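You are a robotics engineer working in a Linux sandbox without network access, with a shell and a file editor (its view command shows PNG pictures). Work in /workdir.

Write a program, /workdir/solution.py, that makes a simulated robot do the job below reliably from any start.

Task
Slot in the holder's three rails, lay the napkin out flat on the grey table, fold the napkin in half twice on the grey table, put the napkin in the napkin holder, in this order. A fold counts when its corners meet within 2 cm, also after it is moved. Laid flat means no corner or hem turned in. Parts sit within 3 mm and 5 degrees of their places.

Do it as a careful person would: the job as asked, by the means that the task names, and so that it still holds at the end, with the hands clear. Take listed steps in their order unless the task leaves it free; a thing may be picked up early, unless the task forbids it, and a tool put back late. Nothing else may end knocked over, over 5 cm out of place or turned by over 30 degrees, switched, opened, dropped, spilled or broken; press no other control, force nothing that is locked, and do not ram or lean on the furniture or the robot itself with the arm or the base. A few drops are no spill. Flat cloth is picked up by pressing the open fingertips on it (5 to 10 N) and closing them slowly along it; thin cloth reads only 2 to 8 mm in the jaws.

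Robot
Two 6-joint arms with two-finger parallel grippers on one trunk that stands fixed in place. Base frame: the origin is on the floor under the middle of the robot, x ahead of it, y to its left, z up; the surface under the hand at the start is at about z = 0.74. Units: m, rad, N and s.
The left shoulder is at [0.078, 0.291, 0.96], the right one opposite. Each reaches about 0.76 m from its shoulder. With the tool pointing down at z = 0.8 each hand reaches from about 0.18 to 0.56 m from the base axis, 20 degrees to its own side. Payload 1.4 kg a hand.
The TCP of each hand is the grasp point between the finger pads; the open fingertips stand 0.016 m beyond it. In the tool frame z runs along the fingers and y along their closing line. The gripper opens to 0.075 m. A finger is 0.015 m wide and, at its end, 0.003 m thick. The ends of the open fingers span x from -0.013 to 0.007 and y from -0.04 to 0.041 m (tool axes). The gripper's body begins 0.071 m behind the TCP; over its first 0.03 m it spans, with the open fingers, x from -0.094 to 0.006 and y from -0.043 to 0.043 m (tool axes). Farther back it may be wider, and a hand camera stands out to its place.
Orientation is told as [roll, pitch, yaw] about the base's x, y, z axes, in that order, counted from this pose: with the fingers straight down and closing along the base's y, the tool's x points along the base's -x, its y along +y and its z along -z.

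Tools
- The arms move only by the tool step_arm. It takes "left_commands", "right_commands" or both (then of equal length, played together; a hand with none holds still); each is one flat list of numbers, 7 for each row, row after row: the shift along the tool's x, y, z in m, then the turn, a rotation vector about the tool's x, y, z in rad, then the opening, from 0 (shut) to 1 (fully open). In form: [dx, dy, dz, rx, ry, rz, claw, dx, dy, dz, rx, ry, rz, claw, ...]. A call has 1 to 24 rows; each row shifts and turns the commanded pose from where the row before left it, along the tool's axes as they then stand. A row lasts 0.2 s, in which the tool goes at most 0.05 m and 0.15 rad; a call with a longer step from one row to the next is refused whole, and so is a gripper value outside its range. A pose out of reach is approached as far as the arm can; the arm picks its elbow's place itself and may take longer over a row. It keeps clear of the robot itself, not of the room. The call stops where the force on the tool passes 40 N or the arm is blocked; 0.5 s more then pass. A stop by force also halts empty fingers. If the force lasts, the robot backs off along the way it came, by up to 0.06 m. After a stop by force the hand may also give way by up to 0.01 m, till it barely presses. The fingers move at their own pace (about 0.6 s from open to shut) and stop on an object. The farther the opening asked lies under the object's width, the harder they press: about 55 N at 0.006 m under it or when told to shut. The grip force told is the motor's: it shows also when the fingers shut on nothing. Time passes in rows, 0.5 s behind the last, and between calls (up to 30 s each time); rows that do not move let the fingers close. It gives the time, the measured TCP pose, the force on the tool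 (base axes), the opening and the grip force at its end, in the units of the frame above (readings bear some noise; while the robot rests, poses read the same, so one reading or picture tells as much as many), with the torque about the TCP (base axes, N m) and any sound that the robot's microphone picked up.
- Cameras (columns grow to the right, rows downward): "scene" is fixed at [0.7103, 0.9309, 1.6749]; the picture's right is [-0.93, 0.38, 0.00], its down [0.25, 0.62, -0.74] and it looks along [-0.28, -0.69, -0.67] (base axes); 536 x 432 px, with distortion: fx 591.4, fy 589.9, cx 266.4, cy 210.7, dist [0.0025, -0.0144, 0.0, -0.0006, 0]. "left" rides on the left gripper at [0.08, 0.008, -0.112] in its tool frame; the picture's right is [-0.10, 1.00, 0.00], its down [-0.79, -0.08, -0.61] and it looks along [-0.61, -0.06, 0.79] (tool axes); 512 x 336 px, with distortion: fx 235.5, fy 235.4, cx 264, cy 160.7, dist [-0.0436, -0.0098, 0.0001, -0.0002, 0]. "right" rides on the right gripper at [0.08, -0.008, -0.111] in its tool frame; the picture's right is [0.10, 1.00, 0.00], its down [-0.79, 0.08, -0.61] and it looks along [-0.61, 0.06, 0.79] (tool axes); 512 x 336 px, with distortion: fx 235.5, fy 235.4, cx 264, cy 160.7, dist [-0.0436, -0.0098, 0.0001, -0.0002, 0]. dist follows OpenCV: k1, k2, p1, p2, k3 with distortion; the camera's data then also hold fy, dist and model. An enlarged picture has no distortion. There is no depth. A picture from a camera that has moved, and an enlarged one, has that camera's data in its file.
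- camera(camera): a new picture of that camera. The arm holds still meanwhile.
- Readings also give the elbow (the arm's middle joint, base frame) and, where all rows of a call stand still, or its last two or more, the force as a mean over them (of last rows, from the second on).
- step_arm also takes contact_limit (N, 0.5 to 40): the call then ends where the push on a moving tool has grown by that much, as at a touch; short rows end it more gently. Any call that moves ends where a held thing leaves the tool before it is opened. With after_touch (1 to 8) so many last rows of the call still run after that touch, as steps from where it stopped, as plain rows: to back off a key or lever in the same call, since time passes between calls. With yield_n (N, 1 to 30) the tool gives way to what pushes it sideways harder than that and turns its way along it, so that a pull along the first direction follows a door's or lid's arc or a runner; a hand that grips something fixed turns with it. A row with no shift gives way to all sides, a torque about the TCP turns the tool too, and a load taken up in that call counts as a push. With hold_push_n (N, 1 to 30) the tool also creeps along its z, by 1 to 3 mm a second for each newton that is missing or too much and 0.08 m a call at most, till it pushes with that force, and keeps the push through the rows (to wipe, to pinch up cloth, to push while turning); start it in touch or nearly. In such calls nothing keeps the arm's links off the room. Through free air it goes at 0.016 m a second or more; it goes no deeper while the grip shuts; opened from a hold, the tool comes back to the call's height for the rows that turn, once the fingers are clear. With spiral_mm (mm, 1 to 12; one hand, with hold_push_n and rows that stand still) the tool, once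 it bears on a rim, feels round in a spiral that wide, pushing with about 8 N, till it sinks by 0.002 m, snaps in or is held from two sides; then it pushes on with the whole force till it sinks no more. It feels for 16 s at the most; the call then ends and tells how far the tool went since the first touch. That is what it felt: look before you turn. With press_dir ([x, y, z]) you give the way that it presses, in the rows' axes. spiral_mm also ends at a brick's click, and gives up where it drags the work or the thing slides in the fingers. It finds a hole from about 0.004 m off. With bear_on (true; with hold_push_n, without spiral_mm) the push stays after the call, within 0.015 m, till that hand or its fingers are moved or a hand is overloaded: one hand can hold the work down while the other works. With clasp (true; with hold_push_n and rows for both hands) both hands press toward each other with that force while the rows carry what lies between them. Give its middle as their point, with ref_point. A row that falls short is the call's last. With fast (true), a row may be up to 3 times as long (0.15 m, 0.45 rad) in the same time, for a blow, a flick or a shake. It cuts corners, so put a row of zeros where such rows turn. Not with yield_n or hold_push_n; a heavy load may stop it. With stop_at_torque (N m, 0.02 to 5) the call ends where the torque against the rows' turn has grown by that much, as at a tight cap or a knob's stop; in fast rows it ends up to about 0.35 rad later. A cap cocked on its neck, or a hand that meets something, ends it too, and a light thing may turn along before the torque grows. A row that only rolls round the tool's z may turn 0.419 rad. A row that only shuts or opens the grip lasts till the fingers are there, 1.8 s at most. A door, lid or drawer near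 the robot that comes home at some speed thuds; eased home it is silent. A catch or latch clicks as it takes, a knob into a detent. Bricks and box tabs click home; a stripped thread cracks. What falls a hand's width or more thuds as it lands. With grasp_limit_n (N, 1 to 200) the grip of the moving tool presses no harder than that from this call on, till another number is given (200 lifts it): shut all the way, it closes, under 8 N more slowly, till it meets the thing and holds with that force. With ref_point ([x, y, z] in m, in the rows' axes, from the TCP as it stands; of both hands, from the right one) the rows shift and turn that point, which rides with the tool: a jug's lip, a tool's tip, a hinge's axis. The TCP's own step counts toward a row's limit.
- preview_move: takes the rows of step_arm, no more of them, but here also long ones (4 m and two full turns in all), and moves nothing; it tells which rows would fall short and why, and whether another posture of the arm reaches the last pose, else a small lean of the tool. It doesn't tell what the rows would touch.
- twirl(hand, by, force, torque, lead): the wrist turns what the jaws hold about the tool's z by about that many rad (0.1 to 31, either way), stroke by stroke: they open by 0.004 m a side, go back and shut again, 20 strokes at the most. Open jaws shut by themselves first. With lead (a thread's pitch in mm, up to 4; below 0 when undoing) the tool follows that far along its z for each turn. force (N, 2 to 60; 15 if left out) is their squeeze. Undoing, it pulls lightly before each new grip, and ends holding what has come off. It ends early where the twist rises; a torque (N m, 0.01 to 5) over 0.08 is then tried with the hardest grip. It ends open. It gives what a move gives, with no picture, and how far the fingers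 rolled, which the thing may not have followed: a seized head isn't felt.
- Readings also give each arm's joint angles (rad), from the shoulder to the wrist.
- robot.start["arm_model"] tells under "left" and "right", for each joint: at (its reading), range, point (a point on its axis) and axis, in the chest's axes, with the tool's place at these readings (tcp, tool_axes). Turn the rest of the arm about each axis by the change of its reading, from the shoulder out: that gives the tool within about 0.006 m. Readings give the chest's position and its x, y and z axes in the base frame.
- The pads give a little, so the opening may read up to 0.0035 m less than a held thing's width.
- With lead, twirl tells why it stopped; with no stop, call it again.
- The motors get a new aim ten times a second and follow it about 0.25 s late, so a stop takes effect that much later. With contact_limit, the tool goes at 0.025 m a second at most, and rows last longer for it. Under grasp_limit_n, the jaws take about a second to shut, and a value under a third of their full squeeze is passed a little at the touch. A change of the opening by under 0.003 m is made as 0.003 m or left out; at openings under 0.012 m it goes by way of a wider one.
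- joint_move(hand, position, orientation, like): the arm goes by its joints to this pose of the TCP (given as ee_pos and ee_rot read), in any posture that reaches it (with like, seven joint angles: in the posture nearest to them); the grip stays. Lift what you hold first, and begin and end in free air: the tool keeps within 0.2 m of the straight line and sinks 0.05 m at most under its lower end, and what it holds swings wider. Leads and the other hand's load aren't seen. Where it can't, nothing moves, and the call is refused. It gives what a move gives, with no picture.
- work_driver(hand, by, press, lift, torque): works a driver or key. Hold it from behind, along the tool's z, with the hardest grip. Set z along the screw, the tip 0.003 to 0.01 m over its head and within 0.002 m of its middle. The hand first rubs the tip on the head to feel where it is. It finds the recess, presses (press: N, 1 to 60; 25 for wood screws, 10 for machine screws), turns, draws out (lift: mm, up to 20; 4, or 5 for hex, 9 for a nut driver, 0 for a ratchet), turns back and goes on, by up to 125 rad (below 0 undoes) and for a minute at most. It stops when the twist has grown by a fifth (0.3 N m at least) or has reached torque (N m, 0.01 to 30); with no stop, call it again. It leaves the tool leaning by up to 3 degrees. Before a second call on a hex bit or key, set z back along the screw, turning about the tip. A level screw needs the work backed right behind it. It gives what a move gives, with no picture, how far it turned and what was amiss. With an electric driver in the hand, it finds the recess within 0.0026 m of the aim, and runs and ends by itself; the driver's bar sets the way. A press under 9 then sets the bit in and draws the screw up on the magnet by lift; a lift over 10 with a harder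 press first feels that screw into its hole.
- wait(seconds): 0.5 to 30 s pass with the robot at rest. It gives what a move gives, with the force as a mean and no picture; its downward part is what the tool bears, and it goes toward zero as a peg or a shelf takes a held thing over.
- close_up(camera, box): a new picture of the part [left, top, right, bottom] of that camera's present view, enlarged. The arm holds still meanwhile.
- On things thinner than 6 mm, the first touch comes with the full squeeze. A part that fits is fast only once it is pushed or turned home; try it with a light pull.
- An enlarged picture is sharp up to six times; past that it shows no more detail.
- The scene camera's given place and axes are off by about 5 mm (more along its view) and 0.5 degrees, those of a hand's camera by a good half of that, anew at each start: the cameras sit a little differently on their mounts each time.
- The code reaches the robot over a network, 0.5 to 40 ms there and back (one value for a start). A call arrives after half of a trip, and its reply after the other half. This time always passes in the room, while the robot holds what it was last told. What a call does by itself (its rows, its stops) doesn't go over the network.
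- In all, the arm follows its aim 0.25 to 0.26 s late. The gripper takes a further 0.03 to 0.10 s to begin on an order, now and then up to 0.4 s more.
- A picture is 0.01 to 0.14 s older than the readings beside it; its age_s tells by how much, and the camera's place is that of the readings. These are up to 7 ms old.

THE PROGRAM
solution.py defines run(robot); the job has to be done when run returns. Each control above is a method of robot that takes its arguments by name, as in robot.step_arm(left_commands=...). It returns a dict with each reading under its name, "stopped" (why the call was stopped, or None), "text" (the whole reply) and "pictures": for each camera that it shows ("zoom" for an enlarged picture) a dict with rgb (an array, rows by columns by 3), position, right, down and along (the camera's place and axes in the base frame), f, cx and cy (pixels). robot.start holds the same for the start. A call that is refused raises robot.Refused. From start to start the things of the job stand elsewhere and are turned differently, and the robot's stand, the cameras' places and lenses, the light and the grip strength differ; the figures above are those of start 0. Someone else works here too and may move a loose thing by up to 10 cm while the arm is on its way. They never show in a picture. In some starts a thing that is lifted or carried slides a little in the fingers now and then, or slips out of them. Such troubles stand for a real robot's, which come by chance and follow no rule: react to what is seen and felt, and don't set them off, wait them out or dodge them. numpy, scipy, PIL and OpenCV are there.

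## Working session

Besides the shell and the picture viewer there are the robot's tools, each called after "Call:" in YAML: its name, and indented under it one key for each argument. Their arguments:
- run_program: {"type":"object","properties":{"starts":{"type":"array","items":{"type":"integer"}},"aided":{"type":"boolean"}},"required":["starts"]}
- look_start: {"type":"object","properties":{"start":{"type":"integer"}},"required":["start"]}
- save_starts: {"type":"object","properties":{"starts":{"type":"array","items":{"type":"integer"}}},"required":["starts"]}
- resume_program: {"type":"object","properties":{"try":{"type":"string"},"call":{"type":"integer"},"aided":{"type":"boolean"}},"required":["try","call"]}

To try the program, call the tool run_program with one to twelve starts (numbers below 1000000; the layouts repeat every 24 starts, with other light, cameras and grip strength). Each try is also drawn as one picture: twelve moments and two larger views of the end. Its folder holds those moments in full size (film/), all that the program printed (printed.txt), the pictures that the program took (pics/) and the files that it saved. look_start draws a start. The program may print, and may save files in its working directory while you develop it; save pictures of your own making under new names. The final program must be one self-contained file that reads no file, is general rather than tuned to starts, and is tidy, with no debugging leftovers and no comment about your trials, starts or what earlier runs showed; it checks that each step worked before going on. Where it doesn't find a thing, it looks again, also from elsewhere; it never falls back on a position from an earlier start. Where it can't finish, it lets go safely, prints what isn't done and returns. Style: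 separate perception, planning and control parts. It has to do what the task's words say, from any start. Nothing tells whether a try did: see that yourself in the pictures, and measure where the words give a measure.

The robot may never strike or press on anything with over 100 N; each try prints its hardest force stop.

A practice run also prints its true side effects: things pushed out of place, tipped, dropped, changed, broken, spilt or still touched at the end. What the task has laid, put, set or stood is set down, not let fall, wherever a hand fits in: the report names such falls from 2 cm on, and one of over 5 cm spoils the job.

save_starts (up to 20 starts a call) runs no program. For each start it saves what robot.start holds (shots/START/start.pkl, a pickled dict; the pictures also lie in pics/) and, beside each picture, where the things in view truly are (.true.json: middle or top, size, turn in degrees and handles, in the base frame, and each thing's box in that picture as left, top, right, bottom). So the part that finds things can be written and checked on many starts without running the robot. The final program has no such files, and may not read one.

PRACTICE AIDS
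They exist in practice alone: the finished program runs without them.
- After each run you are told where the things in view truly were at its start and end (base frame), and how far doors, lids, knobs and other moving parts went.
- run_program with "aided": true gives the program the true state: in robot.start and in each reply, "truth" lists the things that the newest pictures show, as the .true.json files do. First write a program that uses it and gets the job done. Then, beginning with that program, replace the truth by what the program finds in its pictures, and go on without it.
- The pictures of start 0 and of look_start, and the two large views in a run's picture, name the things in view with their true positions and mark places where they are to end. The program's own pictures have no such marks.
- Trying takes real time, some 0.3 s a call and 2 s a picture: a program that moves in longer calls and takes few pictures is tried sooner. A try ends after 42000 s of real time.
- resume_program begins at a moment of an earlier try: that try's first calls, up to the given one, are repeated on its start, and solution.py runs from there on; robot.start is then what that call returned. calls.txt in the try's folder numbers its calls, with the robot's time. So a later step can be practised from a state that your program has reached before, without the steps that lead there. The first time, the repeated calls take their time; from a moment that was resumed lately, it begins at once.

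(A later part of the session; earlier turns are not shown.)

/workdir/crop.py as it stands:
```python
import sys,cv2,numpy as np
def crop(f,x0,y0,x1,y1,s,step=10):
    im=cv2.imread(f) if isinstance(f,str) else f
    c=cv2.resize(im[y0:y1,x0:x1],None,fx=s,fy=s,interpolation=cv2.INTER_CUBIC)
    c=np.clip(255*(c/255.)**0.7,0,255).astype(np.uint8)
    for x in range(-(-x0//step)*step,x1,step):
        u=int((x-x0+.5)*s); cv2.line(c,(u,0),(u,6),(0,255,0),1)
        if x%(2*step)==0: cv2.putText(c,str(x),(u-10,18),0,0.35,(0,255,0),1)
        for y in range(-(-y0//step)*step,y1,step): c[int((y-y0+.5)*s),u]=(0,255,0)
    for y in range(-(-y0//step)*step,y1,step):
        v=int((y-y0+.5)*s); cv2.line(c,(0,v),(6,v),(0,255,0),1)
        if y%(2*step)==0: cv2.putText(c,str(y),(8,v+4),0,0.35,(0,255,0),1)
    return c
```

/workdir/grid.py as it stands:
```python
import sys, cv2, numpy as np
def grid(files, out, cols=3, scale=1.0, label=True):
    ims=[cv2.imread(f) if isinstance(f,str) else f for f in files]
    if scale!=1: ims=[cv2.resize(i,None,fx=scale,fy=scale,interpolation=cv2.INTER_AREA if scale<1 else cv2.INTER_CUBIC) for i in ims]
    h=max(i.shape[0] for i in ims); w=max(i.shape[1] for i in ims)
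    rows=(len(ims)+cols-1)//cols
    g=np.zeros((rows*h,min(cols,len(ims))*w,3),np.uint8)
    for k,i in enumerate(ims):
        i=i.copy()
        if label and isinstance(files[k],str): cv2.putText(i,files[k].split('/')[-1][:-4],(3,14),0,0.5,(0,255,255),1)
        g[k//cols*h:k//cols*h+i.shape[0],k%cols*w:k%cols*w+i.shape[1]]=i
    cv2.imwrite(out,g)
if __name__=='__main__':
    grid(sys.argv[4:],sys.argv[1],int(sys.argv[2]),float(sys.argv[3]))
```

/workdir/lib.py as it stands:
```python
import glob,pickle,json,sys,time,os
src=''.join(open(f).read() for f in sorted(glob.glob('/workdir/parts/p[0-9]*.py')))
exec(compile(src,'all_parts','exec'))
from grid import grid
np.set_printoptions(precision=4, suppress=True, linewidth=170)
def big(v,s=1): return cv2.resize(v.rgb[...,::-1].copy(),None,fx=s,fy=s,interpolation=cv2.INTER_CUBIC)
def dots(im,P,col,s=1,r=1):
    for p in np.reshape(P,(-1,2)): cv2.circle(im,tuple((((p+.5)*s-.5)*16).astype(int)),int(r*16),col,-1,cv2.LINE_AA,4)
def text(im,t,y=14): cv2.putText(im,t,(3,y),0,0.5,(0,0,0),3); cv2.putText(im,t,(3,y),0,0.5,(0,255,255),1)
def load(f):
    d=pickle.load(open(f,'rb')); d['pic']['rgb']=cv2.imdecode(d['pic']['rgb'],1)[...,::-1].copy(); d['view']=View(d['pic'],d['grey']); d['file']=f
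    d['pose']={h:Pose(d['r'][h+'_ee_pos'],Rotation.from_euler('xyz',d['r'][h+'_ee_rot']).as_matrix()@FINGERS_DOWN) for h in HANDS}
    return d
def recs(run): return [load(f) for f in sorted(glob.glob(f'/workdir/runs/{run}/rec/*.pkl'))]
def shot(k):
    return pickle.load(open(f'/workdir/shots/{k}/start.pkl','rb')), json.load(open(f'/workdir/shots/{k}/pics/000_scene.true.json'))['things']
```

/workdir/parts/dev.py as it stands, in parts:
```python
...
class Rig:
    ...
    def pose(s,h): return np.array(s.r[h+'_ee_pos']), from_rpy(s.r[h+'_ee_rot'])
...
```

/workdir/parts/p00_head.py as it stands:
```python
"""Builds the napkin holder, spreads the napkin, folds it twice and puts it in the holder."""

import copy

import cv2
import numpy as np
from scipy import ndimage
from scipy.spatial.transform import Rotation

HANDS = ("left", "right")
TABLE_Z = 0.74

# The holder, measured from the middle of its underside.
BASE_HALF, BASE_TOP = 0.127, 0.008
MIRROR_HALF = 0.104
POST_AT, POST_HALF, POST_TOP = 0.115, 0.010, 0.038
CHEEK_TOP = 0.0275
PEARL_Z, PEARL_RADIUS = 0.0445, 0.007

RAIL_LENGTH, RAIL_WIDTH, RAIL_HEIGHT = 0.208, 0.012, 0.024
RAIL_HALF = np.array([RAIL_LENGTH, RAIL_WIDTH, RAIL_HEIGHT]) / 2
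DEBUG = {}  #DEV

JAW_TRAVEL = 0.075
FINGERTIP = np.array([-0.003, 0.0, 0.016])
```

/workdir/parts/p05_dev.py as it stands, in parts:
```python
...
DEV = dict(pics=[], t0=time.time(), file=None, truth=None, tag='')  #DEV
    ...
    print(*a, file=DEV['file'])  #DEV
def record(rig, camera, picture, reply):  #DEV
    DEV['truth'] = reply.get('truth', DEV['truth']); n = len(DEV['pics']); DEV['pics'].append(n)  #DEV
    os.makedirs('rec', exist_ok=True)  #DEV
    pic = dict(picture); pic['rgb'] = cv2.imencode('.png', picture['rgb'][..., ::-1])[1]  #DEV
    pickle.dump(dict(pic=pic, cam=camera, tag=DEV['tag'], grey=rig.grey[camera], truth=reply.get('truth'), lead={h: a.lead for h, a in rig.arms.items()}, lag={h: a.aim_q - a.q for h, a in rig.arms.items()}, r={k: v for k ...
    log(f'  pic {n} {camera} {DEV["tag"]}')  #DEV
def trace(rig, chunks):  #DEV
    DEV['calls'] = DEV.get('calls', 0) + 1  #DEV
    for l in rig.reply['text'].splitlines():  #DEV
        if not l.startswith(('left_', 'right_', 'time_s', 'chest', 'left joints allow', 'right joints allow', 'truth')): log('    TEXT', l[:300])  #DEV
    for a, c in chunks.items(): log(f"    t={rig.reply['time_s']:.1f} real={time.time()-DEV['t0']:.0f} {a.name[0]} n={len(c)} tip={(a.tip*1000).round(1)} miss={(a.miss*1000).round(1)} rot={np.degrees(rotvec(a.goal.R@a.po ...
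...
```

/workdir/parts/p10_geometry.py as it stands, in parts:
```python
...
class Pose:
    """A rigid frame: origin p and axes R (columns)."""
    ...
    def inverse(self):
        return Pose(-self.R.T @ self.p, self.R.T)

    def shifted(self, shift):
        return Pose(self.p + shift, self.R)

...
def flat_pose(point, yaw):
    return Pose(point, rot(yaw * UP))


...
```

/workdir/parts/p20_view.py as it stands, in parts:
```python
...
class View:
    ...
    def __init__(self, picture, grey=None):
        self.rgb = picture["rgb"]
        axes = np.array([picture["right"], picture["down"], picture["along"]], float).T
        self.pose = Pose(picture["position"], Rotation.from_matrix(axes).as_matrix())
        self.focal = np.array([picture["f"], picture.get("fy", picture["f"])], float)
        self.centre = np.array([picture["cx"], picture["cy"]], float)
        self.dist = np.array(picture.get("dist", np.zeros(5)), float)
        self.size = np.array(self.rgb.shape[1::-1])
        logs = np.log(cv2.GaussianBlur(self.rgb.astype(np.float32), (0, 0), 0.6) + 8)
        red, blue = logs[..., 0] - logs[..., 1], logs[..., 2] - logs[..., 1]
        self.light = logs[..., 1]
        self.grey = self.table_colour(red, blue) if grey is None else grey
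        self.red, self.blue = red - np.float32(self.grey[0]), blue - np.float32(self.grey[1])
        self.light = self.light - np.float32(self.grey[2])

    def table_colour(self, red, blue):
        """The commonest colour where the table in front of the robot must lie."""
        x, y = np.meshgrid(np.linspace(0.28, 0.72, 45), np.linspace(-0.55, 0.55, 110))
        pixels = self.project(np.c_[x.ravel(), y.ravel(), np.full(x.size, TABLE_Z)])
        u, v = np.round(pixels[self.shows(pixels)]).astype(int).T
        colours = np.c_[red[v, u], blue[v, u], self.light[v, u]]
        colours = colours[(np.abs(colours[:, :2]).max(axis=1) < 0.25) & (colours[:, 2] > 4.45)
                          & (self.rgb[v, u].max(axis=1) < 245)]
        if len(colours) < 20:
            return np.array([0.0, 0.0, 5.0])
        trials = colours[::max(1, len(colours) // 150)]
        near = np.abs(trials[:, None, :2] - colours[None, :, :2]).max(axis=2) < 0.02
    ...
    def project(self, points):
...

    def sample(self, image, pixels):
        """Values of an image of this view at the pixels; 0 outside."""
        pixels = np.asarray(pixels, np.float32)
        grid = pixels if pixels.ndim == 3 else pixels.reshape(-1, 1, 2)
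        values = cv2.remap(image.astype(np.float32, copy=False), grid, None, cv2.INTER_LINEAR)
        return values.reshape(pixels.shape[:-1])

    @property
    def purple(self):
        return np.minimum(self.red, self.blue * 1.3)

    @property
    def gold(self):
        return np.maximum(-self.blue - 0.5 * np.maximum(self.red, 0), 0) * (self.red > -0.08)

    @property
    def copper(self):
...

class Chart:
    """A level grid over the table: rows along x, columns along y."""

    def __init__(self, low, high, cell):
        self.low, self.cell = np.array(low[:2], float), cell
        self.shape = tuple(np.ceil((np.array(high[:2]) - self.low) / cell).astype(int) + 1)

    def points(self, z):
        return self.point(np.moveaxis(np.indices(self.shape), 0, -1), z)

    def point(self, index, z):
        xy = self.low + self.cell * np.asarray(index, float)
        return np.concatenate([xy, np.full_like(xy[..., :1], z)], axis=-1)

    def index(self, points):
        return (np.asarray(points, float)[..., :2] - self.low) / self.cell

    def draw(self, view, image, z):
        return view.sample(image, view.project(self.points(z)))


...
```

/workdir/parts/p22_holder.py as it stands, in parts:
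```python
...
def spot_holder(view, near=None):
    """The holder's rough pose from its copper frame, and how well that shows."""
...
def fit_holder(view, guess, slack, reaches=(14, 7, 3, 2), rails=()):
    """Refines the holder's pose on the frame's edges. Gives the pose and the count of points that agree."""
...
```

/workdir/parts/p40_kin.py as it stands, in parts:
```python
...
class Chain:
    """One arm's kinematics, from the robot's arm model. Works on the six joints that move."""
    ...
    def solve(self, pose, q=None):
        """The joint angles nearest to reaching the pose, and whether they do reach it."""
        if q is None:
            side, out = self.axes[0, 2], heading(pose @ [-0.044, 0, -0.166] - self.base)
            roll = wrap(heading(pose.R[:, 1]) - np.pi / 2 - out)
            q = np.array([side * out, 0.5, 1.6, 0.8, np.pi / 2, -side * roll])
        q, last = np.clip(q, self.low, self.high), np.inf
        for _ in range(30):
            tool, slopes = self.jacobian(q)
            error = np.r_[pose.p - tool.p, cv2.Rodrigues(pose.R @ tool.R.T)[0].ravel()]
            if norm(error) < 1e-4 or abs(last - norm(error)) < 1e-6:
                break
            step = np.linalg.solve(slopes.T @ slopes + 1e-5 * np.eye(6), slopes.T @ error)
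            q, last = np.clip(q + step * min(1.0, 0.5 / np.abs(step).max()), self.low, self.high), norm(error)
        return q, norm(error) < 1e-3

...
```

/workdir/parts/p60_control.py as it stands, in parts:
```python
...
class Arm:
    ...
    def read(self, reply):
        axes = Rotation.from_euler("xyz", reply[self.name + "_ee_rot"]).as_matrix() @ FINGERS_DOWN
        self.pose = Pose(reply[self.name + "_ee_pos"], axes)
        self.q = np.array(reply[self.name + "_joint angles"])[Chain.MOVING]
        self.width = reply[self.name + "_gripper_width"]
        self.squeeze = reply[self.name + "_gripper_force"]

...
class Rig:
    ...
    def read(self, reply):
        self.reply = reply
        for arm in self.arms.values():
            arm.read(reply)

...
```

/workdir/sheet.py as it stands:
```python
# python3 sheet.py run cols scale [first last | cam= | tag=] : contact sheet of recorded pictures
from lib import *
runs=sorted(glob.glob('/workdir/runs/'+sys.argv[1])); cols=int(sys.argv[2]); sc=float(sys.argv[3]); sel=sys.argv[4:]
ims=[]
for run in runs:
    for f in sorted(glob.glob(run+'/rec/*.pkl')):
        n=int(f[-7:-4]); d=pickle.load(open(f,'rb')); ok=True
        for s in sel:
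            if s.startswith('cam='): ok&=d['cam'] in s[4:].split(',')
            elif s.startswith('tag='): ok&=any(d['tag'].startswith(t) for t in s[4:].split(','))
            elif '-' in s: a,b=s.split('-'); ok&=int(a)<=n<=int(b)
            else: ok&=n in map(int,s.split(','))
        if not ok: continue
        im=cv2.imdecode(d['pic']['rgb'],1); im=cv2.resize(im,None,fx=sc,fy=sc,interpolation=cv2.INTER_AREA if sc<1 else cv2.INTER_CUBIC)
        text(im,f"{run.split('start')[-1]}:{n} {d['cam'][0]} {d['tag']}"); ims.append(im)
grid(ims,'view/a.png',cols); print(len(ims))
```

Call:
run_program:
  starts: [25,31,38,41,30,42]
  aided: true

```text
start 25: the simulator could not run this start; take another

start 31: the program ran to its end; ended at 286 s after 209 calls; force stops 0; side effects: none; picture: runs/010_start31/film.png
truly, at the start (base frame, m): rhinestone rail middle [0.203, 0.166, 0.752], turned -91.0 degrees; rhinestone rail middle [0.236, 0.188, 0.752], turned -92.0 degrees; rhinestone rail middle [0.274, 0.16, 0.752], turned -93.0 degrees; napkin middle [0.356, -0.144, 0.757], its own corners [[0.411, -0.12, 0.741], [0.461, -0.184, 0.754], [0.333, -0.252, 0.746], [0.279, -0.039, 0.741]], 34% lying open; grey table top [0.495, -0.07, 0.74], turned -90.0 degrees; napkin holder top [0.44, 0.205, 0.748], turned -90.0 degrees; napkin holder middle [0.44, 0.205, 0.766], turned -90.0 degrees; little drawer middle [0.399, 0.415, 0.755], turned -90.0 degrees; little drawer middle [0.244, 0.455, 0.755], turned -90.0 degrees
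truly, at the end (base frame, m): rhinestone rail middle [0.203, 0.166, 0.752], turned -91.0 degrees; rhinestone rail middle [0.236, 0.188, 0.752], turned -92.0 degrees; rhinestone rail middle [0.274, 0.16, 0.752], turned -93.0 degrees; napkin middle [0.356, -0.144, 0.757], its own corners [[0.411, -0.12, 0.741], [0.461, -0.184, 0.754], [0.333, -0.252, 0.746], [0.279, -0.039, 0.741]], 34% lying open; grey table top [0.495, -0.07, 0.74], turned -90.0 degrees; napkin holder top [0.44, 0.205, 0.748], turned -90.0 degrees; napkin holder middle [0.44, 0.205, 0.766], turned -90.0 degrees; red tape gun middle [0.349, -0.576, 0.769], turned 10.0 degrees; little drawer middle [0.399, 0.415, 0.755], turned -90.0 degrees; brown carton left bottom flap middle [0.258, -0.765, 0.748], turned to 0.0 degrees (shut 90.0, open 0.0); brown carton left wall middle [0.345, -0.765, 0.748], turned to 2.0 degrees (shut 90.0, open 0.0); little drawer middle [0.244, 0.455, 0.755], turned -90.0 degrees; brown carton front bottom flap middle [0.254, -0.79, 0.742], turned to 0.0 degrees (shut 90.0, open 0.0); brown carton middle [0.345, -0.79, 0.742], turned -90.0 degrees; brown carton left top flap middle [0.432, -0.765, 0.748], turned to 0.0 degrees (shut 90.0, open 0.0); brown carton front top flap middle [0.436, -0.79, 0.742], turned to 0.0 degrees (shut 90.0, open 0.0)
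truly, parts that move: brown carton left bottom flap turns from 90 (shut) to 0 (open) degrees: 0 at the start, 0 to 0 on the way, 0 at the end; brown carton left wall turns from 90 (shut) to 0 (open) degrees: 2 at the start, 2 to 2 on the way, 2 at the end; brown carton front bottom flap turns from 90 (shut) to 0 (open) degrees: 0 at the start, 0 to 0 on the way, 0 at the end; brown carton left top flap turns from 90 (shut) to 0 (open) degrees: 0 at the start, 0 to 0 on the way, 0 at the end; brown carton front top flap turns from 90 (shut) to 0 (open) degrees: 0 at the start, 0 to 0 on the way, 0 at the end

start 38: the program ran to its end; ended at 996 s after 207 calls; force stops 0; side effects: none; picture: runs/010_start38/film.png
truly, at the start (base frame, m): rhinestone rail middle [0.247, 0.337, 0.752], turned -85.0 degrees; rhinestone rail middle [0.286, 0.304, 0.752], turned -91.0 degrees; rhinestone rail middle [0.329, 0.334, 0.752], turned -96.0 degrees; napkin middle [0.494, -0.053, 0.756], its own corners [[0.527, -0.009, 0.741], [0.588, -0.065, 0.741], [0.495, -0.142, 0.743], [0.367, -0.024, 0.741]], 32% lying open; grey table top [0.545, 0.03, 0.74], turned -90.0 degrees; napkin holder top [0.49, 0.305, 0.748], turned -90.0 degrees; napkin holder middle [0.49, 0.305, 0.766], turned -90.0 degrees; little drawer middle [0.294, 0.555, 0.755], turned -90.0 degrees; little drawer middle [0.449, 0.515, 0.755], turned -90.0 degrees
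truly, at the end (base frame, m): rhinestone rail middle [0.247, 0.337, 0.752], turned -85.0 degrees; rhinestone rail middle [0.286, 0.304, 0.752], turned -91.0 degrees; rhinestone rail middle [0.329, 0.334, 0.752], turned -96.0 degrees; napkin middle [0.494, -0.053, 0.756], its own corners [[0.527, -0.009, 0.741], [0.588, -0.065, 0.741], [0.495, -0.142, 0.743], [0.367, -0.024, 0.741]], 32% lying open; grey table top [0.545, 0.03, 0.74], turned -90.0 degrees; napkin holder top [0.49, 0.305, 0.748], turned -90.0 degrees; napkin holder middle [0.49, 0.305, 0.766], turned -90.0 degrees; red tape gun middle [0.399, -0.476, 0.769], turned 10.0 degrees; brown carton left bottom flap middle [0.308, -0.665, 0.748], turned to 0.0 degrees (shut 90.0, open 0.0); little drawer middle [0.449, 0.515, 0.755], turned -90.0 degrees; brown carton front bottom flap middle [0.304, -0.69, 0.742], turned to 0.0 degrees (shut 90.0, open 0.0); brown carton left wall middle [0.395, -0.665, 0.748], turned to 2.0 degrees (shut 90.0, open 0.0); brown carton middle [0.395, -0.69, 0.742], turned -90.0 degrees; brown carton left top flap middle [0.483, -0.665, 0.748], turned to 0.0 degrees (shut 90.0, open 0.0); brown carton front top flap middle [0.487, -0.69, 0.742], turned to 0.0 degrees (shut 90.0, open 0.0); little drawer middle [0.294, 0.555, 0.755], turned -90.0 degrees
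truly, parts that move: brown carton left bottom flap turns from 90 (shut) to 0 (open) degrees: 0 at the start, 0 to 0 on the way, 0 at the end; brown carton left wall turns from 90 (shut) to 0 (open) degrees: 2 at the start, 2 to 2 on the way, 2 at the end; brown carton left top flap turns from 90 (shut) to 0 (open) degrees: 0 at the start, 0 to 0 on the way, 0 at the end; brown carton front top flap turns from 90 (shut) to 0 (open) degrees: 0 at the start, 0 to 0 on the way, 0 at the end; brown carton back bottom flap turns from 90 (shut) to 0 (open) degrees: 0 at the start, 0 to 0 on the way, 0 at the end; brown carton back wall turns from 90 (shut) to 0 (open) degrees: 178 at the start, 178 to 178 on the way, 178 at the end; brown carton front bottom flap turns from 90 (shut) to 0 (open) degrees: 0 at the start, 0 to 0 on the way, 0 at the end

start 41: the program ran to its end; ended at 494 s after 207 calls; force stops 0; side effects: none; picture: runs/010_start41/film.png
truly, at the start (base frame, m): rhinestone rail middle [0.241, 0.255, 0.752], turned -90.0 degrees; rhinestone rail middle [0.327, 0.306, 0.752], turned -88.0 degrees; rhinestone rail middle [0.209, 0.189, 0.752], turned -92.0 degrees; napkin middle [0.368, -0.181, 0.756], its own corners [[0.387, -0.126, 0.741], [0.464, -0.155, 0.742], [0.461, -0.287, 0.741], [0.244, -0.162, 0.741]], 35% lying open; grey table top [0.545, -0.02, 0.74], turned -90.0 degrees; napkin holder top [0.49, 0.255, 0.748], turned -90.0 degrees; napkin holder middle [0.49, 0.255, 0.766], turned -90.0 degrees; little drawer middle [0.449, 0.465, 0.755], turned -90.0 degrees; little drawer middle [0.294, 0.505, 0.755], turned -90.0 degrees; chest top middle [0.455, 0.608, 0.755], turned -90.0 degrees; little drawer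 middle [0.294, 0.63, 0.755], turned -90.0 degrees
truly, at the end (base frame, m): rhinestone rail middle [0.241, 0.255, 0.752], turned -90.0 degrees; rhinestone rail middle [0.327, 0.306, 0.752], turned -88.0 degrees; rhinestone rail middle [0.209, 0.189, 0.752], turned -92.0 degrees; napkin middle [0.368, -0.181, 0.756], its own corners [[0.387, -0.126, 0.741], [0.464, -0.155, 0.742], [0.461, -0.287, 0.741], [0.244, -0.162, 0.741]], 35% lying open; grey table top [0.545, -0.02, 0.74], turned -90.0 degrees; napkin holder top [0.49, 0.255, 0.748], turned -90.0 degrees; napkin holder middle [0.49, 0.255, 0.766], turned -90.0 degrees; red tape gun middle [0.399, -0.526, 0.769], turned 10.0 degrees; little drawer middle [0.449, 0.465, 0.755], turned -90.0 degrees; little drawer middle [0.294, 0.505, 0.755], turned -90.0 degrees; brown carton left bottom flap middle [0.308, -0.715, 0.748], turned to 0.0 degrees (shut 90.0, open 0.0); brown carton left wall middle [0.395, -0.715, 0.748], turned to 2.0 degrees (shut 90.0, open 0.0); brown carton front bottom flap middle [0.304, -0.74, 0.742], turned to 0.0 degrees (shut 90.0, open 0.0); brown carton middle [0.395, -0.74, 0.742], turned -90.0 degrees; brown carton left top flap middle [0.482, -0.715, 0.748], turned to 0.0 degrees (shut 90.0, open 0.0); chest top middle [0.455, 0.608, 0.755], turned -90.0 degrees
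truly, parts that move: brown carton left bottom flap turns from 90 (shut) to 0 (open) degrees: 0 at the start, 0 to 0 on the way, 0 at the end; brown carton left wall turns from 90 (shut) to 0 (open) degrees: 2 at the start, 2 to 2 on the way, 2 at the end; brown carton left top flap turns from 90 (shut) to 0 (open) degrees: 0 at the start, 0 to 0 on the way, 0 at the end; brown carton front bottom flap turns from 90 (shut) to 0 (open) degrees: 0 at the start, 0 to 0 on the way, 0 at the end

start 30: the program ran to its end; ended at 268 s after 209 calls; force stops 0; side effects: none; picture: runs/010_start30/film.png
truly, at the start (base frame, m): rhinestone rail middle [0.229, 0.191, 0.752], turned 97.0 degrees; rhinestone rail middle [0.286, 0.133, 0.752], turned -93.0 degrees; rhinestone rail middle [0.339, 0.021, 0.752], turned -90.0 degrees; napkin middle [0.435, -0.24, 0.757], its own corners [[0.47, -0.215, 0.741], [0.519, -0.275, 0.741], [0.443, -0.365, 0.741], [0.34, -0.149, 0.742]], 32% lying open; grey table top [0.545, -0.17, 0.74], turned -90.0 degrees; napkin holder top [0.49, 0.105, 0.748], turned -90.0 degrees; napkin holder middle [0.49, 0.105, 0.766], turned -90.0 degrees; little drawer middle [0.294, 0.355, 0.755], turned -90.0 degrees; little drawer middle [0.449, 0.315, 0.755], turned -90.0 degrees
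truly, at the end (base frame, m): rhinestone rail middle [0.229, 0.191, 0.752], turned 97.0 degrees; rhinestone rail middle [0.286, 0.133, 0.752], turned -93.0 degrees; rhinestone rail middle [0.339, 0.021, 0.752], turned -90.0 degrees; napkin middle [0.435, -0.24, 0.757], its own corners [[0.47, -0.215, 0.741], [0.519, -0.275, 0.741], [0.443, -0.365, 0.741], [0.34, -0.149, 0.742]], 32% lying open; grey table top [0.545, -0.17, 0.74], turned -90.0 degrees; napkin holder top [0.49, 0.105, 0.748], turned -90.0 degrees; napkin holder middle [0.49, 0.105, 0.766], turned -90.0 degrees; red tape gun middle [0.399, -0.676, 0.769], turned 10.0 degrees; little drawer middle [0.449, 0.315, 0.755], turned -90.0 degrees; little drawer middle [0.294, 0.355, 0.755], turned -90.0 degrees; brown carton left bottom flap middle [0.308, -0.865, 0.748], turned to 0.0 degrees (shut 90.0, open 0.0); chest top middle [0.455, 0.458, 0.755], turned -90.0 degrees
truly, parts that move: brown carton left bottom flap turns from 90 (shut) to 0 (open) degrees: 0 at the start, 0 to 0 on the way, 0 at the end

start 42: the program ran to its end; ended at 440 s after 215 calls; force stops 0; side effects: none; picture: runs/010_start42/film.png
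truly, at the start (base frame, m): rhinestone rail middle [0.264, 0.147, 0.752], turned 85.0 degrees; rhinestone rail middle [0.327, 0.24, 0.752], turned 79.0 degrees; rhinestone rail middle [0.381, 0.214, 0.752], turned -87.0 degrees; napkin middle [0.459, -0.144, 0.755], its own corners [[0.508, -0.11, 0.741], [0.546, -0.179, 0.751], [0.445, -0.303, 0.741], [0.383, -0.04, 0.741]], 37% lying open; grey table top [0.595, -0.07, 0.74], turned -90.0 degrees; napkin holder top [0.54, 0.205, 0.748], turned -90.0 degrees; napkin holder middle [0.54, 0.205, 0.766], turned -90.0 degrees; little drawer middle [0.344, 0.455, 0.755], turned -90.0 degrees; little drawer middle [0.499, 0.415, 0.755], turned -90.0 degrees
truly, at the end (base frame, m): rhinestone rail middle [0.264, 0.147, 0.752], turned 85.0 degrees; rhinestone rail middle [0.327, 0.24, 0.752], turned 79.0 degrees; rhinestone rail middle [0.381, 0.214, 0.752], turned -87.0 degrees; napkin middle [0.459, -0.144, 0.755], its own corners [[0.508, -0.11, 0.741], [0.546, -0.179, 0.751], [0.445, -0.303, 0.741], [0.383, -0.04, 0.741]], 37% lying open; grey table top [0.595, -0.07, 0.74], turned -90.0 degrees; napkin holder top [0.54, 0.205, 0.748], turned -90.0 degrees; napkin holder middle [0.54, 0.205, 0.766], turned -90.0 degrees; little drawer middle [0.499, 0.415, 0.755], turned -90.0 degrees; red tape gun middle [0.449, -0.576, 0.769], turned 10.0 degrees; little drawer middle [0.344, 0.455, 0.755], turned -90.0 degrees; brown carton left bottom flap middle [0.358, -0.765, 0.748], turned to 0.0 degrees (shut 90.0, open 0.0); brown carton front bottom flap middle [0.354, -0.79, 0.742], turned to 0.0 degrees (shut 90.0, open 0.0); chest top middle [0.505, 0.558, 0.755], turned -90.0 degrees; brown carton left wall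 middle [0.445, -0.765, 0.748], turned to 2.0 degrees (shut 90.0, open 0.0); brown carton middle [0.445, -0.79, 0.742], turned -90.0 degrees; little drawer middle [0.344, 0.58, 0.755], turned -90.0 degrees
truly, parts that move: brown carton left bottom flap turns from 90 (shut) to 0 (open) degrees: 0 at the start, 0 to 0 on the way, 0 at the end; brown carton left wall turns from 90 (shut) to 0 (open) degrees: 2 at the start, 2 to 2 on the way, 2 at the end; brown carton left top flap turns from 90 (shut) to 0 (open) degrees: 0 at the start, 0 to 0 on the way, 0 at the end; brown carton front bottom flap turns from 90 (shut) to 0 (open) degrees: 0 at the start, 0 to 0 on the way, 0 at the end
```

```bash
cd /workdir; grep -h TEXT runs/010*/log.txt | sed 's/[0-9.-]\+/N/g' | sort | uniq -c | sort -rn | head; grep -v "  pic" runs/010_start31/log.txt | sed -n '50,80p' | cut -c1-200; python3 sheet.py '010_start31' 4 0.72 0-7
```

```text
    t=138.9 real=229 r n=4 tip=[288.4 135.9 962.3] miss=[-1.9 -2.  -2.3] rot=[-0.4  0.3 -0.1] lag=[  8. -32.   2. -15. -12.  -8.] F=[2.9, 4.1, 0.7] w=0.075 gf=0.0 
    t=140.2 real=232 r n=4 tip=[280.3 158.3 984.1] miss=[-2.  -2.7 -4.3] rot=[-0.7  0.4  0.2] lag=[  7. -32.  11. -18. -14.   8.] F=[0.3, -1.9, -2.1] w=0.075 gf=0.1 
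    t=142.8 real=236 r n=7 tip=[358.4  62.  928.8] miss=[ 1.2 -0.7 -4.5] rot=[-0.3  0.2  0.1] lag=[ -9. -19.  19. -19. -14. -14.] F=[2.5, 3.3, 1.3] w=0.075 gf=0.2 
    t=145.8 real=241 r n=8 tip=[357.8 141.3 855.8] miss=[2.8 4.3 2.9] rot=[ 0.9 -0.3 -0.3] lag=[  4.  21.   5. -22.   7.  16.] F=[-1.9, -3.5, 0.4] w=0.075 gf=0.0 
    t=148.1 real=245 r n=9 tip=[374.   79.8 887.5] miss=[-1.3 -3.1  2.2] rot=[-0.2 -0.2  0.4] lag=[ -7. -38.  28. -11. -10. -20.] F=[5.6, 6.9, 1.0] w=0.075 gf=0.1 
    t=149.3 real=248 r n=3 tip=[381.9  88.3 888.2] miss=[-1.4 -1.5 -0.7] rot=[-0.1 -0.   0.1] lag=[  7.  10.   5. -23.  12. -14.] F=[-3.7, -4.7, -0.8] w=0.075 gf=0.1 
    t=150.4 real=250 r n=3 tip=[382.   95.4 890.1] miss=[-0.2 -0.3  3.5] rot=[ 0.5 -0.4  0.1] lag=[  6. -41.  29. -24.  12.   9.] F=[5.6, 5.7, 1.4] w=0.075 gf=0.0 
    t=151.8 real=253 r n=4 tip=[384.5  97.  931.7] miss=[-2.6 -1.6 -1.7] rot=[-0.6  0.9  0.1] lag=[ -7.  27. -27.  33. -16.  12.] F=[-7.6, -7.4, -2.7] w=0.075 gf=0.2 
    t=156.2 real=259 r n=19 tip=[ 276.5 -476.5  931.7] miss=[ 3.5 -3.5 -1.7] rot=[-0.  -0.6  0.1] lag=[-13. -17.   9.  -2.   5. -20.] F=[5.0, -1.7, 1.2] w=0.075 gf=0.0 
    t=159.2 real=263 l n=12 tip=[410.7 267.4 815.8] miss=[-0.7  0.6  0.6] rot=[0.1 0.2 0.6] lag=[  4.  18. -13.  -9. -11.  20.] F=[-6.1, 0.6, 0.1] w=0.075 gf=0.1 
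    t=161.7 real=267 l n=10 tip=[411.3 178.4 863. ] miss=[1.6 0.4 0.5] rot=[ 0.3 -0.2 -0.5] lag=[  6. -23.   9. -10.  17. -19.] F=[4.7, -0.9, 0.0] w=0.075 gf=0.0 
    t=164.1 real=270 l n=9 tip=[423.5 138.2 852.5] miss=[ 0.6 -0.4  0.5] rot=[ 0.1 -0.3  0.8] lag=[  9.  19.  14. -12.  19.  27.] F=[0.9, 0.5, 2.1] w=0.075 gf=0.0 
    t=165.4 real=273 l n=4 tip=[444.5 143.9 851.6] miss=[ 0.5 -0.4  0.3] rot=[ 0.3 -0.2  0.2] lag=[ -4.  20. -16. -10.  19.  16.] F=[-5.3, 2.8, -0.8] w=0.075 gf=0.0 
    t=166.6 real=276 l n=3 tip=[427.8 150.7 838.9] miss=[ 1.4 -0.9  1.2] rot=[ 0.1 -0.3  0.1] lag=[ 9. 20.  8. 17. 15. 14.] F=[0.9, 1.0, 1.3] w=0.075 gf=0.1 
    t=170.3 real=282 l n=15 tip=[397.1 167.3 854. ] miss=[ 2.2 -0.9  1.2] rot=[ 0.  -0.6 -0.7] lag=[ -2.  14.  15.   5. -10. -20.] F=[-0.5, -1.1, 2.3] w=0.075 gf=0.1 
    t=172.4 real=284 l n=8 tip=[426.8 156.  863.2] miss=[-1.  -0.1  0.5] rot=[-0.1  0.4  0.6] lag=[ -7.  21. -17.  -6. -12.  21.] F=[-6.8, 1.8, 0.0] w=0.075 gf=0.1 
    t=175.0 real=289 l n=10 tip=[354.  230.2 936.3] miss=[1.4 0.2 0.4] rot=[-0.1  0.2  0.4] lag=[ -8. -20.   7.  17. -14.  15.] F=[3.9, -0.6, 0.8] w=0.075 gf=0.1 
    t=176.4 real=292 l n=4 tip=[338.5 243.2 935.6] miss=[ 1.4  1.6 -0. ] rot=[ 0.1  0.2 -0.1] lag=[-11. -17.   6.  17.  13. -18.] F=[5.2, -0.9, 1.4] w=0.075 gf=0.0 
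    t=177.1 real=294 l n=1 tip=[339.6 244.7 922.2] miss=[ 3.4 -0.2  4.7] rot=[-0.5 -0.9 -0.5] lag=[-10.  14.   2. -10. -23. -25.] F=[1.4, -0.6, 1.5] w=0.075 gf=0.1 
    t=181.1 real=302 l n=17 tip=[426.1 183.  837.8] miss=[ 0.6  1.4 -1.1] rot=[-0.2 -0.1 -0.7] lag=[  2.  15.  -6.   4.  11. -27.] F=[-8.0, 2.2, -0.2] w=0.075 gf=0.0 
    t=183.1 real=305 l n=7 tip=[397.4 178.6 920.5] miss=[2.  1.1 0.9] rot=[-0.2 -0.1  0.4] lag=[-12. -25.  10.  14. -14.  12.] F=[4.8, -1.9, 0.2] w=0.075 gf=0.1 
    t=185.9 real=309 l n=11 tip=[452.6 215.8 828.2] miss=[-2.9 -0.5 -1.5] rot=[0.2 0.7 0.4] lag=[ -5.  19.  -5. -12.  12.  20.] F=[-7.9, 0.1, 0.0] w=0.075 gf=0.1 
    t=187.2 real=312 l n=4 tip=[445.4 201.4 841.3] miss=[-0.9  0.9  1. ] rot=[ 0.  -0.1 -0.2] lag=[  4. -32.  -8.  10. -11. -15.] F=[2.6, -0.8, -1.7] w=0.075 gf=0.2 
    t=188.5 real=315 l n=3 tip=[463.8 198.7 838.5] miss=[-4.   0.7 -1.6] rot=[0.  0.9 0.2] lag=[ -7.  18.  -3. -10. -13.  12.] F=[-9.6, 1.0, -0.5] w=0.075 gf=0.1 
    t=193.0 real=322 l n=19 tip=[310.3 189.9 930. ] miss=[ 0.2  1.  -0. ] rot=[ 0.4  0.3 -0.5] lag=[  5. -24.  15.  -9.  14. -20.] F=[4.8, -3.3, 0.9] w=0.075 gf=0.0 
    t=195.7 real=327 l n=11 tip=[390.9 232.3 932.4] miss=[ 0.9 -1.   1.6] rot=[-0.2 -0.2  0.3] lag=[ -5.  17. -18.  12. -14.  17.] F=[-5.9, 0.7, -2.4] w=0.075 gf=0.1 
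    t=199.1 real=334 l n=14 tip=[465.5 110.4 945.2] miss=[ 0.1 -0.7 -0.3] rot=[-0.3  0.1  0.8] lag=[  6.  18. -13.  13.  11.  25.] F=[-7.6, 2.8, -2.9] w=0.075 gf=0.0 
    t=200.5 real=337 l n=4 tip=[487.1 118.5 960.2] miss=[ 0.5 -0.2 -0. ] rot=[-0.   0.1  0.1] lag=[ -5. -24. -19. -12.  12.  12.] F=[0.7, -0.2, -3.1] w=0.075 gf=0.1 
    t=201.6 real=340 l n=3 tip=[488.7 113.2 939.5] miss=[4.9 0.3 7.4] rot=[-0.4 -1.2  0.1] lag=[  3.  15.  -4. -12.  14.  10.] F=[-4.3, 2.4, 0.1] w=0.075 gf=0.0 
    t=204.3 real=344 l n=10 tip=[438.6 249.  830. ] miss=[1.6 0.4 0.8] rot=[ 0.   0.  -0.7] lag=[ -7.  24.   1.  19. -11. -21.] F=[-0.3, -0.4, 1.6] w=0.075 gf=0.0 
    t=208.3 real=351 l n=17 tip=[343.6 233.6 927.8] miss=[ 0.8  0.8 -0.3] rot=[ 0.4  0.3 -0.8] lag=[  6. -20.  11.  -7.  -8. -24.] F=[5.2, -0.2, 2.1] w=0.075 gf=0.0 
8
```

View /workdir/view/a.png

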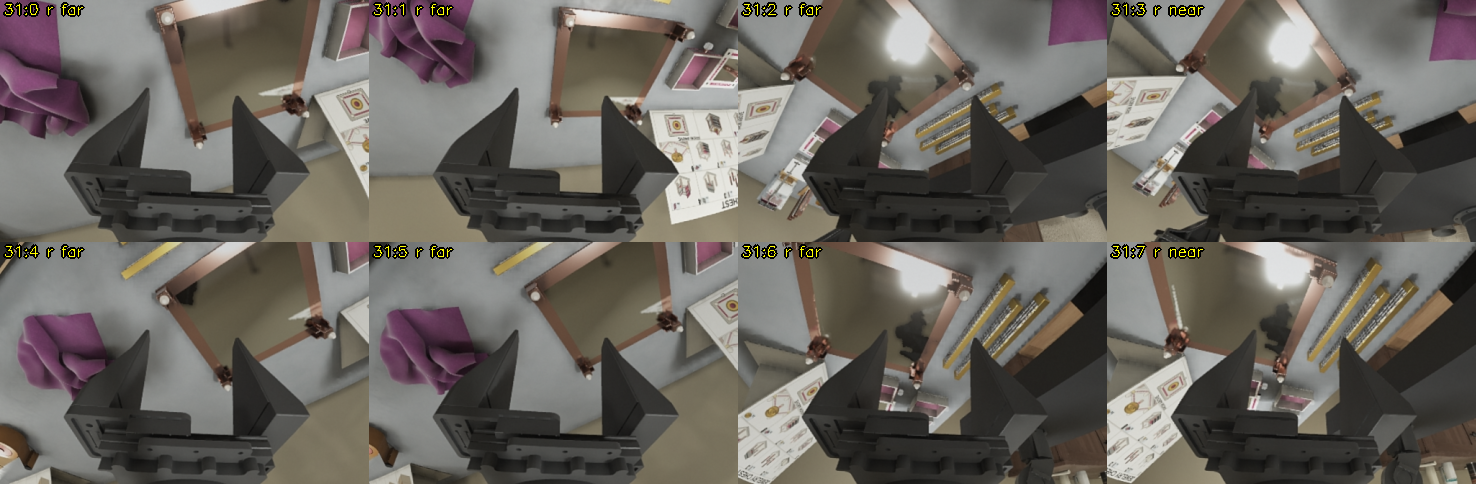

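```bash
cd /workdir && ls runs/010_start25 2>/dev/null; tail -2 runs/010_start25/log.txt 2>/dev/null
python3 - <<'E'
p='/workdir/parts/p05_dev.py'; s=open(p).read()
s+='''DEV['limit'] = 1500  #DEV
def watch():  #DEV
    if '/runs/' in os.getcwd() and time.time() - DEV['t0'] > DEV['limit']: raise KeyboardInterrupt('watchdog')  #DEV
'''
s=s.replace("""    DEV['calls'] = DEV.get('calls', 0) + 1  #DEV
""","""    watch()  #DEV
""").replace("""def record(rig, camera, picture, reply):  #DEV
""","""def record(rig, camera, picture, reply):  #DEV
    watch()  #DEV
""")
open(p,'w').write(s)
p='/workdir/parts/p40_kin.py'; s=open(p).read()
s=s.replace('''        if q is None:
            side''','''        watch()  #DEV
        if q is None:
            side''')
open(p,'w').write(s)
E
cat > an7.py <<'E'
from lib import *
from crop import crop
ims=[]
for k in (31,30):
    D=recs(f'010_start{k}')
    for h in HANDS:
        d=[x for x in D if x['cam']==h]; m=np.median([x['pic']['rgb'] for x in d],axis=0).astype(np.uint8)[...,::-1].copy()
        v=d[0]['view']; T=d[0]['pose'][h]; print((T.inverse()@v.pose).p, v.focal, v.centre)
        for s in (-1,1):
            dots(m,v.project(T@np.array([[x,s*.0375,z] for x,z in ((0.007,.016),(0,.016),(-.013,.016),(0.006,-.071),(0.006,-0.03))])),(0,255,0),r=.7)
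        if k==31: ims.append(crop(m,60,100,460,336,2,20))
d=[x for x in recs('009_start3') if x['tag'] in('pinch-hover','pinch-shut') and x['cam']=='left']
for x in d: ims.append(crop(x['pic']['rgb'][...,::-1].copy(),60,100,460,336,2,20))
grid(ims,'view/a.png',2)
E
python3 an7.py
```

```text
log.txt
pics
printed.txt
solution.py
start.pkl
    t=2.3 real=4 l n=8 tip=[280.1 478.4 928.2] miss=[-0.1  1.6  1.8] rot=[ 0.3 -0.3 -0.4] lag=[ -9.  12.  15. -14. -10. -22.] F=[0.7, -0.7, 1.8] w=0.0749 gf=0.0 
[ 0.0816  0.0079 -0.1119] [235.5 235.4] [264.  160.7]
[ 0.0788 -0.0062 -0.1116] [235.5 235.4] [264.  160.7]
[ 0.0816  0.008  -0.1121] [235.5 235.4] [264.  160.7]
[ 0.079  -0.0062 -0.1116] [235.5 235.4] [264.  160.7]
```

View /workdir/view/a.png

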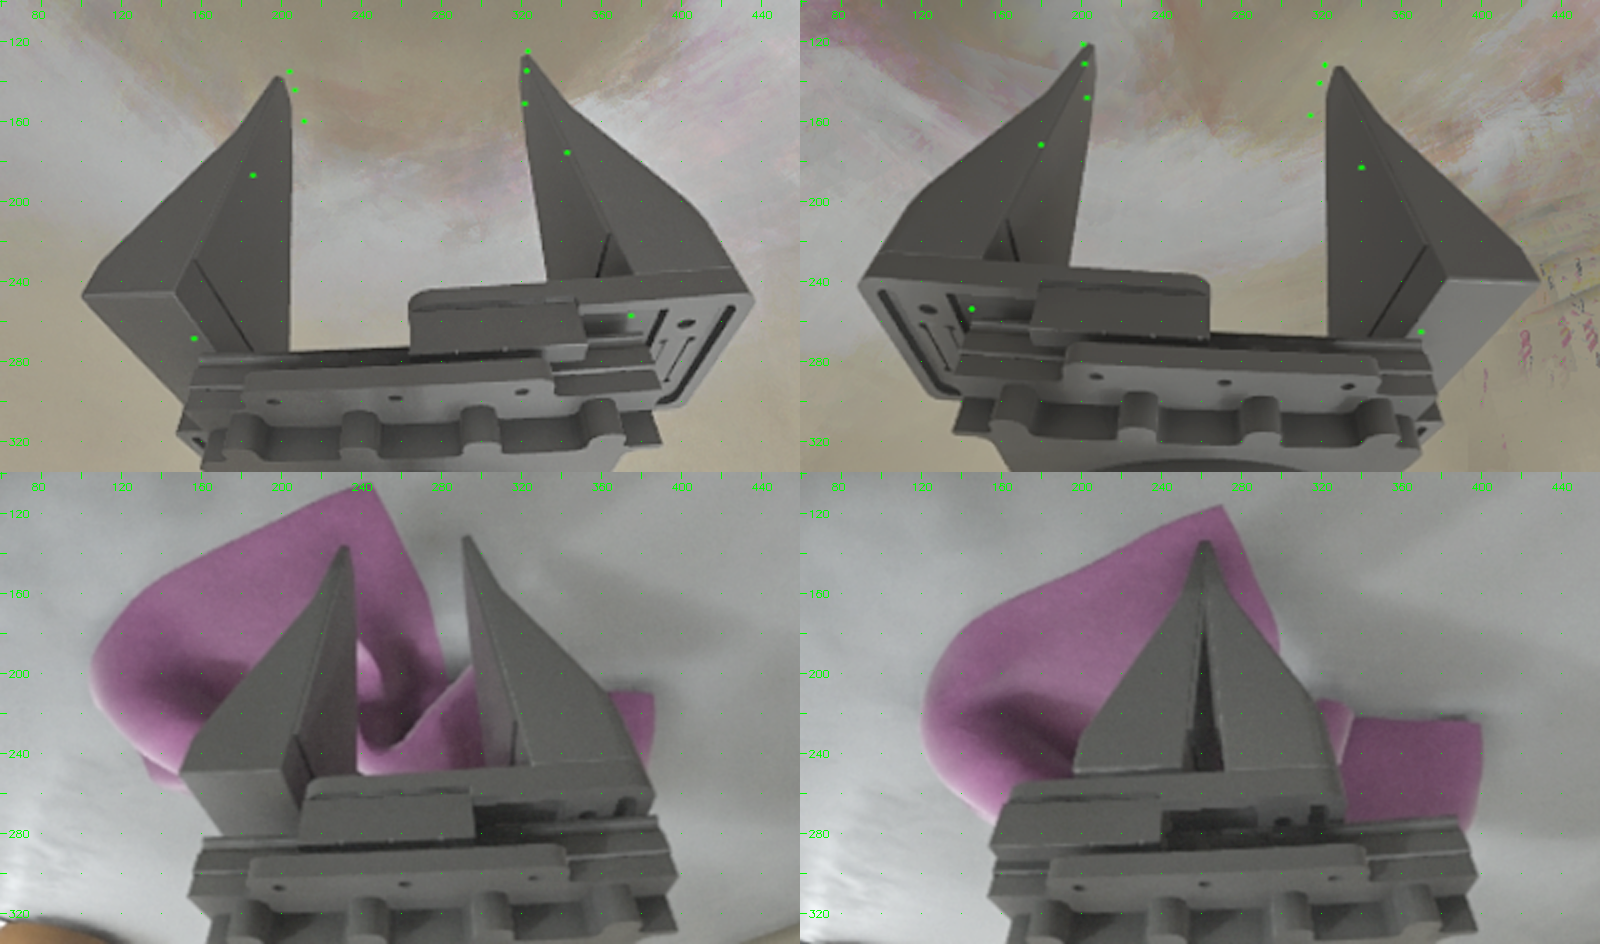

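```bash
cd /workdir && python3 - <<'E'
p='/workdir/parts/p20_view.py'; s=open(p).read()
s=s.replace('''        self.light = self.light - np.float32(self.grey[2])
''','''        self.light = self.light - np.float32(self.grey[2])
        self.fingers = np.zeros(self.light.shape, bool)

    def mark_fingers(self, tool, width):
        """Marks what the gripper that carries the camera hides."""
        parts = [[[0.018, y, z] for y in np.linspace(-0.052, 0.052, 5) for z in (-0.067, -0.1)]]
        parts += [[[x, side * (width / 2 + y), z] for x, y, z in FINGER_SHAPE] for side in (-1, 1)]
        mask = np.zeros(self.light.shape, np.uint8)
        for part in parts:
            cv2.fillConvexPoly(mask, cv2.convexHull(self.project(tool @ part).astype(np.int32)), 1)
        margin = 2 * int(0.022 * self.focal[0]) + 1
        self.fingers = cv2.dilate(mask, cv2.getStructuringElement(cv2.MORPH_ELLIPSE, (margin, margin))) > 0
''')
s=s[:s.index('''    @property
    def robot(self):''')].rstrip()+'\n\n\n'+s[s.index('class Chart'):]
open(p,'w').write(s)
p='/workdir/parts/p00_head.py'; s=open(p).read()
s+='''FINGER_SHAPE = ((0.005, 0, 0.016), (0.005, 0.003, 0.016), (-0.010, 0, 0.016), (0.015, 0.016, -0.05),
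                (0.017, 0.019, -0.069), (-0.05, 0, -0.069), (0.0, 0.019, -0.075))
'''
open(p,'w').write(s)
p='/workdir/lib.py'; s=open(p).read()
s=s.replace("    return d\n","    if d['cam']!='scene': d['view'].mark_fingers(d['pose'][d['cam']],d['r'][d['cam']+'_gripper_width'])\n    return d\n")
open(p,'w').write(s)
E
cat > an8.py <<'E'
from lib import *
out=[];ims=[];tips={}
for k in (30,31,38,41,42):
    st=pickle.load(open(f'runs/010_start{k}/start.pkl','rb')); H=Pose([t for t in st['truth'] if t['name']=='napkin holder' and 'top' in t][0]['top']).shifted([0,0,-.008])
    rails=[flat_pose(t['centre'],np.radians(t['yaw'])) for t in st['truth'] if 'rail' in t['name']]
    L={h:[] for h in HANDS}
    for f in sorted(glob.glob(f'runs/010_start{k}/rec/*.pkl')):
        d=load(f); v=d['view']; h=d['cam']; g,sc=spot_holder(v,H); F,n=fit_holder(v,g,np.r_[[.02]*3,[.08]*3])
        cam=H@F.inverse()@v.pose; L[h].append(v.light)
        out.append(dict(k=k,h=h,n=n,sc=sc,tag=d['tag'],cam=(v.pose.p,v.pose.R),true=(cam.p,cam.R),q=np.array(d['r'][h+'_joint angles'])[Chain.MOVING],lead=d['lead'][h],lag=d['lag'][h],F=np.r_[d['r'][h+'_wrist_force'],d['r'][h+'_torque']],tool=(d['pose'][h].p,d['pose'][h].R),pts=DEBUG['holder'][2][abs(DEBUG['holder'][1])<.8]))
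        if len(out)%40==0:
            im=big(v); im[v.fingers]//=2; P,e,_=DEBUG['holder']; dots(im,P[abs(e)<.8],(0,255,0)); dots(im,P[abs(e)>=.8],(0,0,255)); ims.append(im)
    for h in HANDS: tips[k,h]=np.percentile(L[h],70,axis=0)
    print(k,[o['n'] for o in out if o['k']==k])
pickle.dump((out,tips),open('err2.pkl','wb')); grid(ims[:6],'view/a.png',3)
E
time timeout 550 python3 an8.py
```

```text
30 [158, 142, 228, 234, 205, 160, 194, 161, 177, 166, 157, 167, 179, 177, 179, 233, 204, 181, 175, 173, 209, 174, 168, 173, 157, 141, 128, 152, 144, 173, 158, 190, 190, 193, 201, 187, 230, 200, 187, 188, 152, 193, 189, 189, 169, 202, 116, 167, 176, 174, 194, 210, 137, 125, 106, 238, 140, 180, 188, 189, 151, 202, 146, 139, 143, 128, 177, 152, 162, 163, 159, 168, 185, 172, 178, 152, 155, 152, 137, 129, 176, 200, 141, 150, 157, 211, 152, 233, 250, 240, 227, 168, 212, 193, 179, 149, 143, 178, 181, 180]
31 [116, 204, 178, 183, 191, 192, 147, 144, 145, 121, 169, 51, 46, 164, 52, 98, 153, 94, 165, 163, 177, 239, 228, 215, 38, 193, 169, 150, 126, 80, 166, 177, 185, 185, 87, 150, 161, 148, 149, 204, 162, 226, 221, 239, 202, 168, 223, 221, 209, 136, 162, 156, 172, 153, 160, 165, 183, 187, 195, 144, 165, 139, 144, 139, 194, 179, 190, 184, 185, 135, 187, 159, 153, 158, 182, 145, 136, 146, 147, 151, 154, 166, 177, 175, 187, 147, 213, 209, 225, 181, 233, 159, 160, 178, 186, 131, 167, 167, 170]
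38 [256, 244, 251, 218, 234, 168, 257, 256, 254, 66, 162, 237, 254, 245, 254, 68, 250, 237, 235, 248, 161, 107, 243, 234, 212, 213, 96, 187, 165, 249, 256, 250, 264, 281, 230, 254, 160, 99, 98, 257, 244, 252, 262, 253, 169, 85, 74, 201, 188, 191, 148, 145, 161, 147, 174, 135, 174, 165, 163, 203, 181, 119, 126, 126, 155, 144, 157, 154, 160, 185, 149, 177, 166, 159, 185, 182, 163, 187, 154, 177, 172, 159, 175, 159, 171, 148, 153, 149, 72, 158, 156, 145, 146, 72, 147, 114, 147, 163, 154]
41 [245, 188, 167, 155, 124, 215, 229, 185, 187, 189, 189, 228, 173, 152, 157, 163, 189, 159, 123, 228, 160, 252, 244, 219, 161, 182, 159, 177, 194, 232, 181, 200, 202, 199, 160, 152, 221, 243, 153, 162, 221, 222, 236, 167, 245, 190, 203, 203, 197, 133, 156, 154, 164, 201, 168, 152, 146, 205, 184, 137, 136, 137, 146, 192, 165, 152, 142, 158, 174, 148, 148, 154, 132, 142, 154, 159, 150, 189, 146, 170, 163, 168, 206, 185, 157, 161, 155, 250, 152, 164, 163, 161, 197, 166, 237, 216, 201]
42 [240, 188, 177, 165, 175, 223, 246, 150, 155, 164, 208, 227, 246, 266, 272, 168, 155, 239, 239, 237, 209, 209, 226, 239, 225, 199, 226, 169, 199, 208, 182, 255, 157, 182, 168, 195, 216, 159, 164, 180, 232, 240, 144, 142, 148, 148, 203, 151, 160, 147, 153, 182, 177, 176, 178, 168, 195, 149, 129, 148, 146, 135, 179, 190, 180, 190, 163, 151, 164, 165, 203, 174, 175, 178, 209, 149, 150, 125, 122, 126, 157, 191, 160, 159, 139, 157, 177, 206, 180, 179, 167, 153, 220, 200, 211, 143, 202, 152, 155, 148]
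real	0m30.790s
user	0m30.556s
sys	0m0.390s
```

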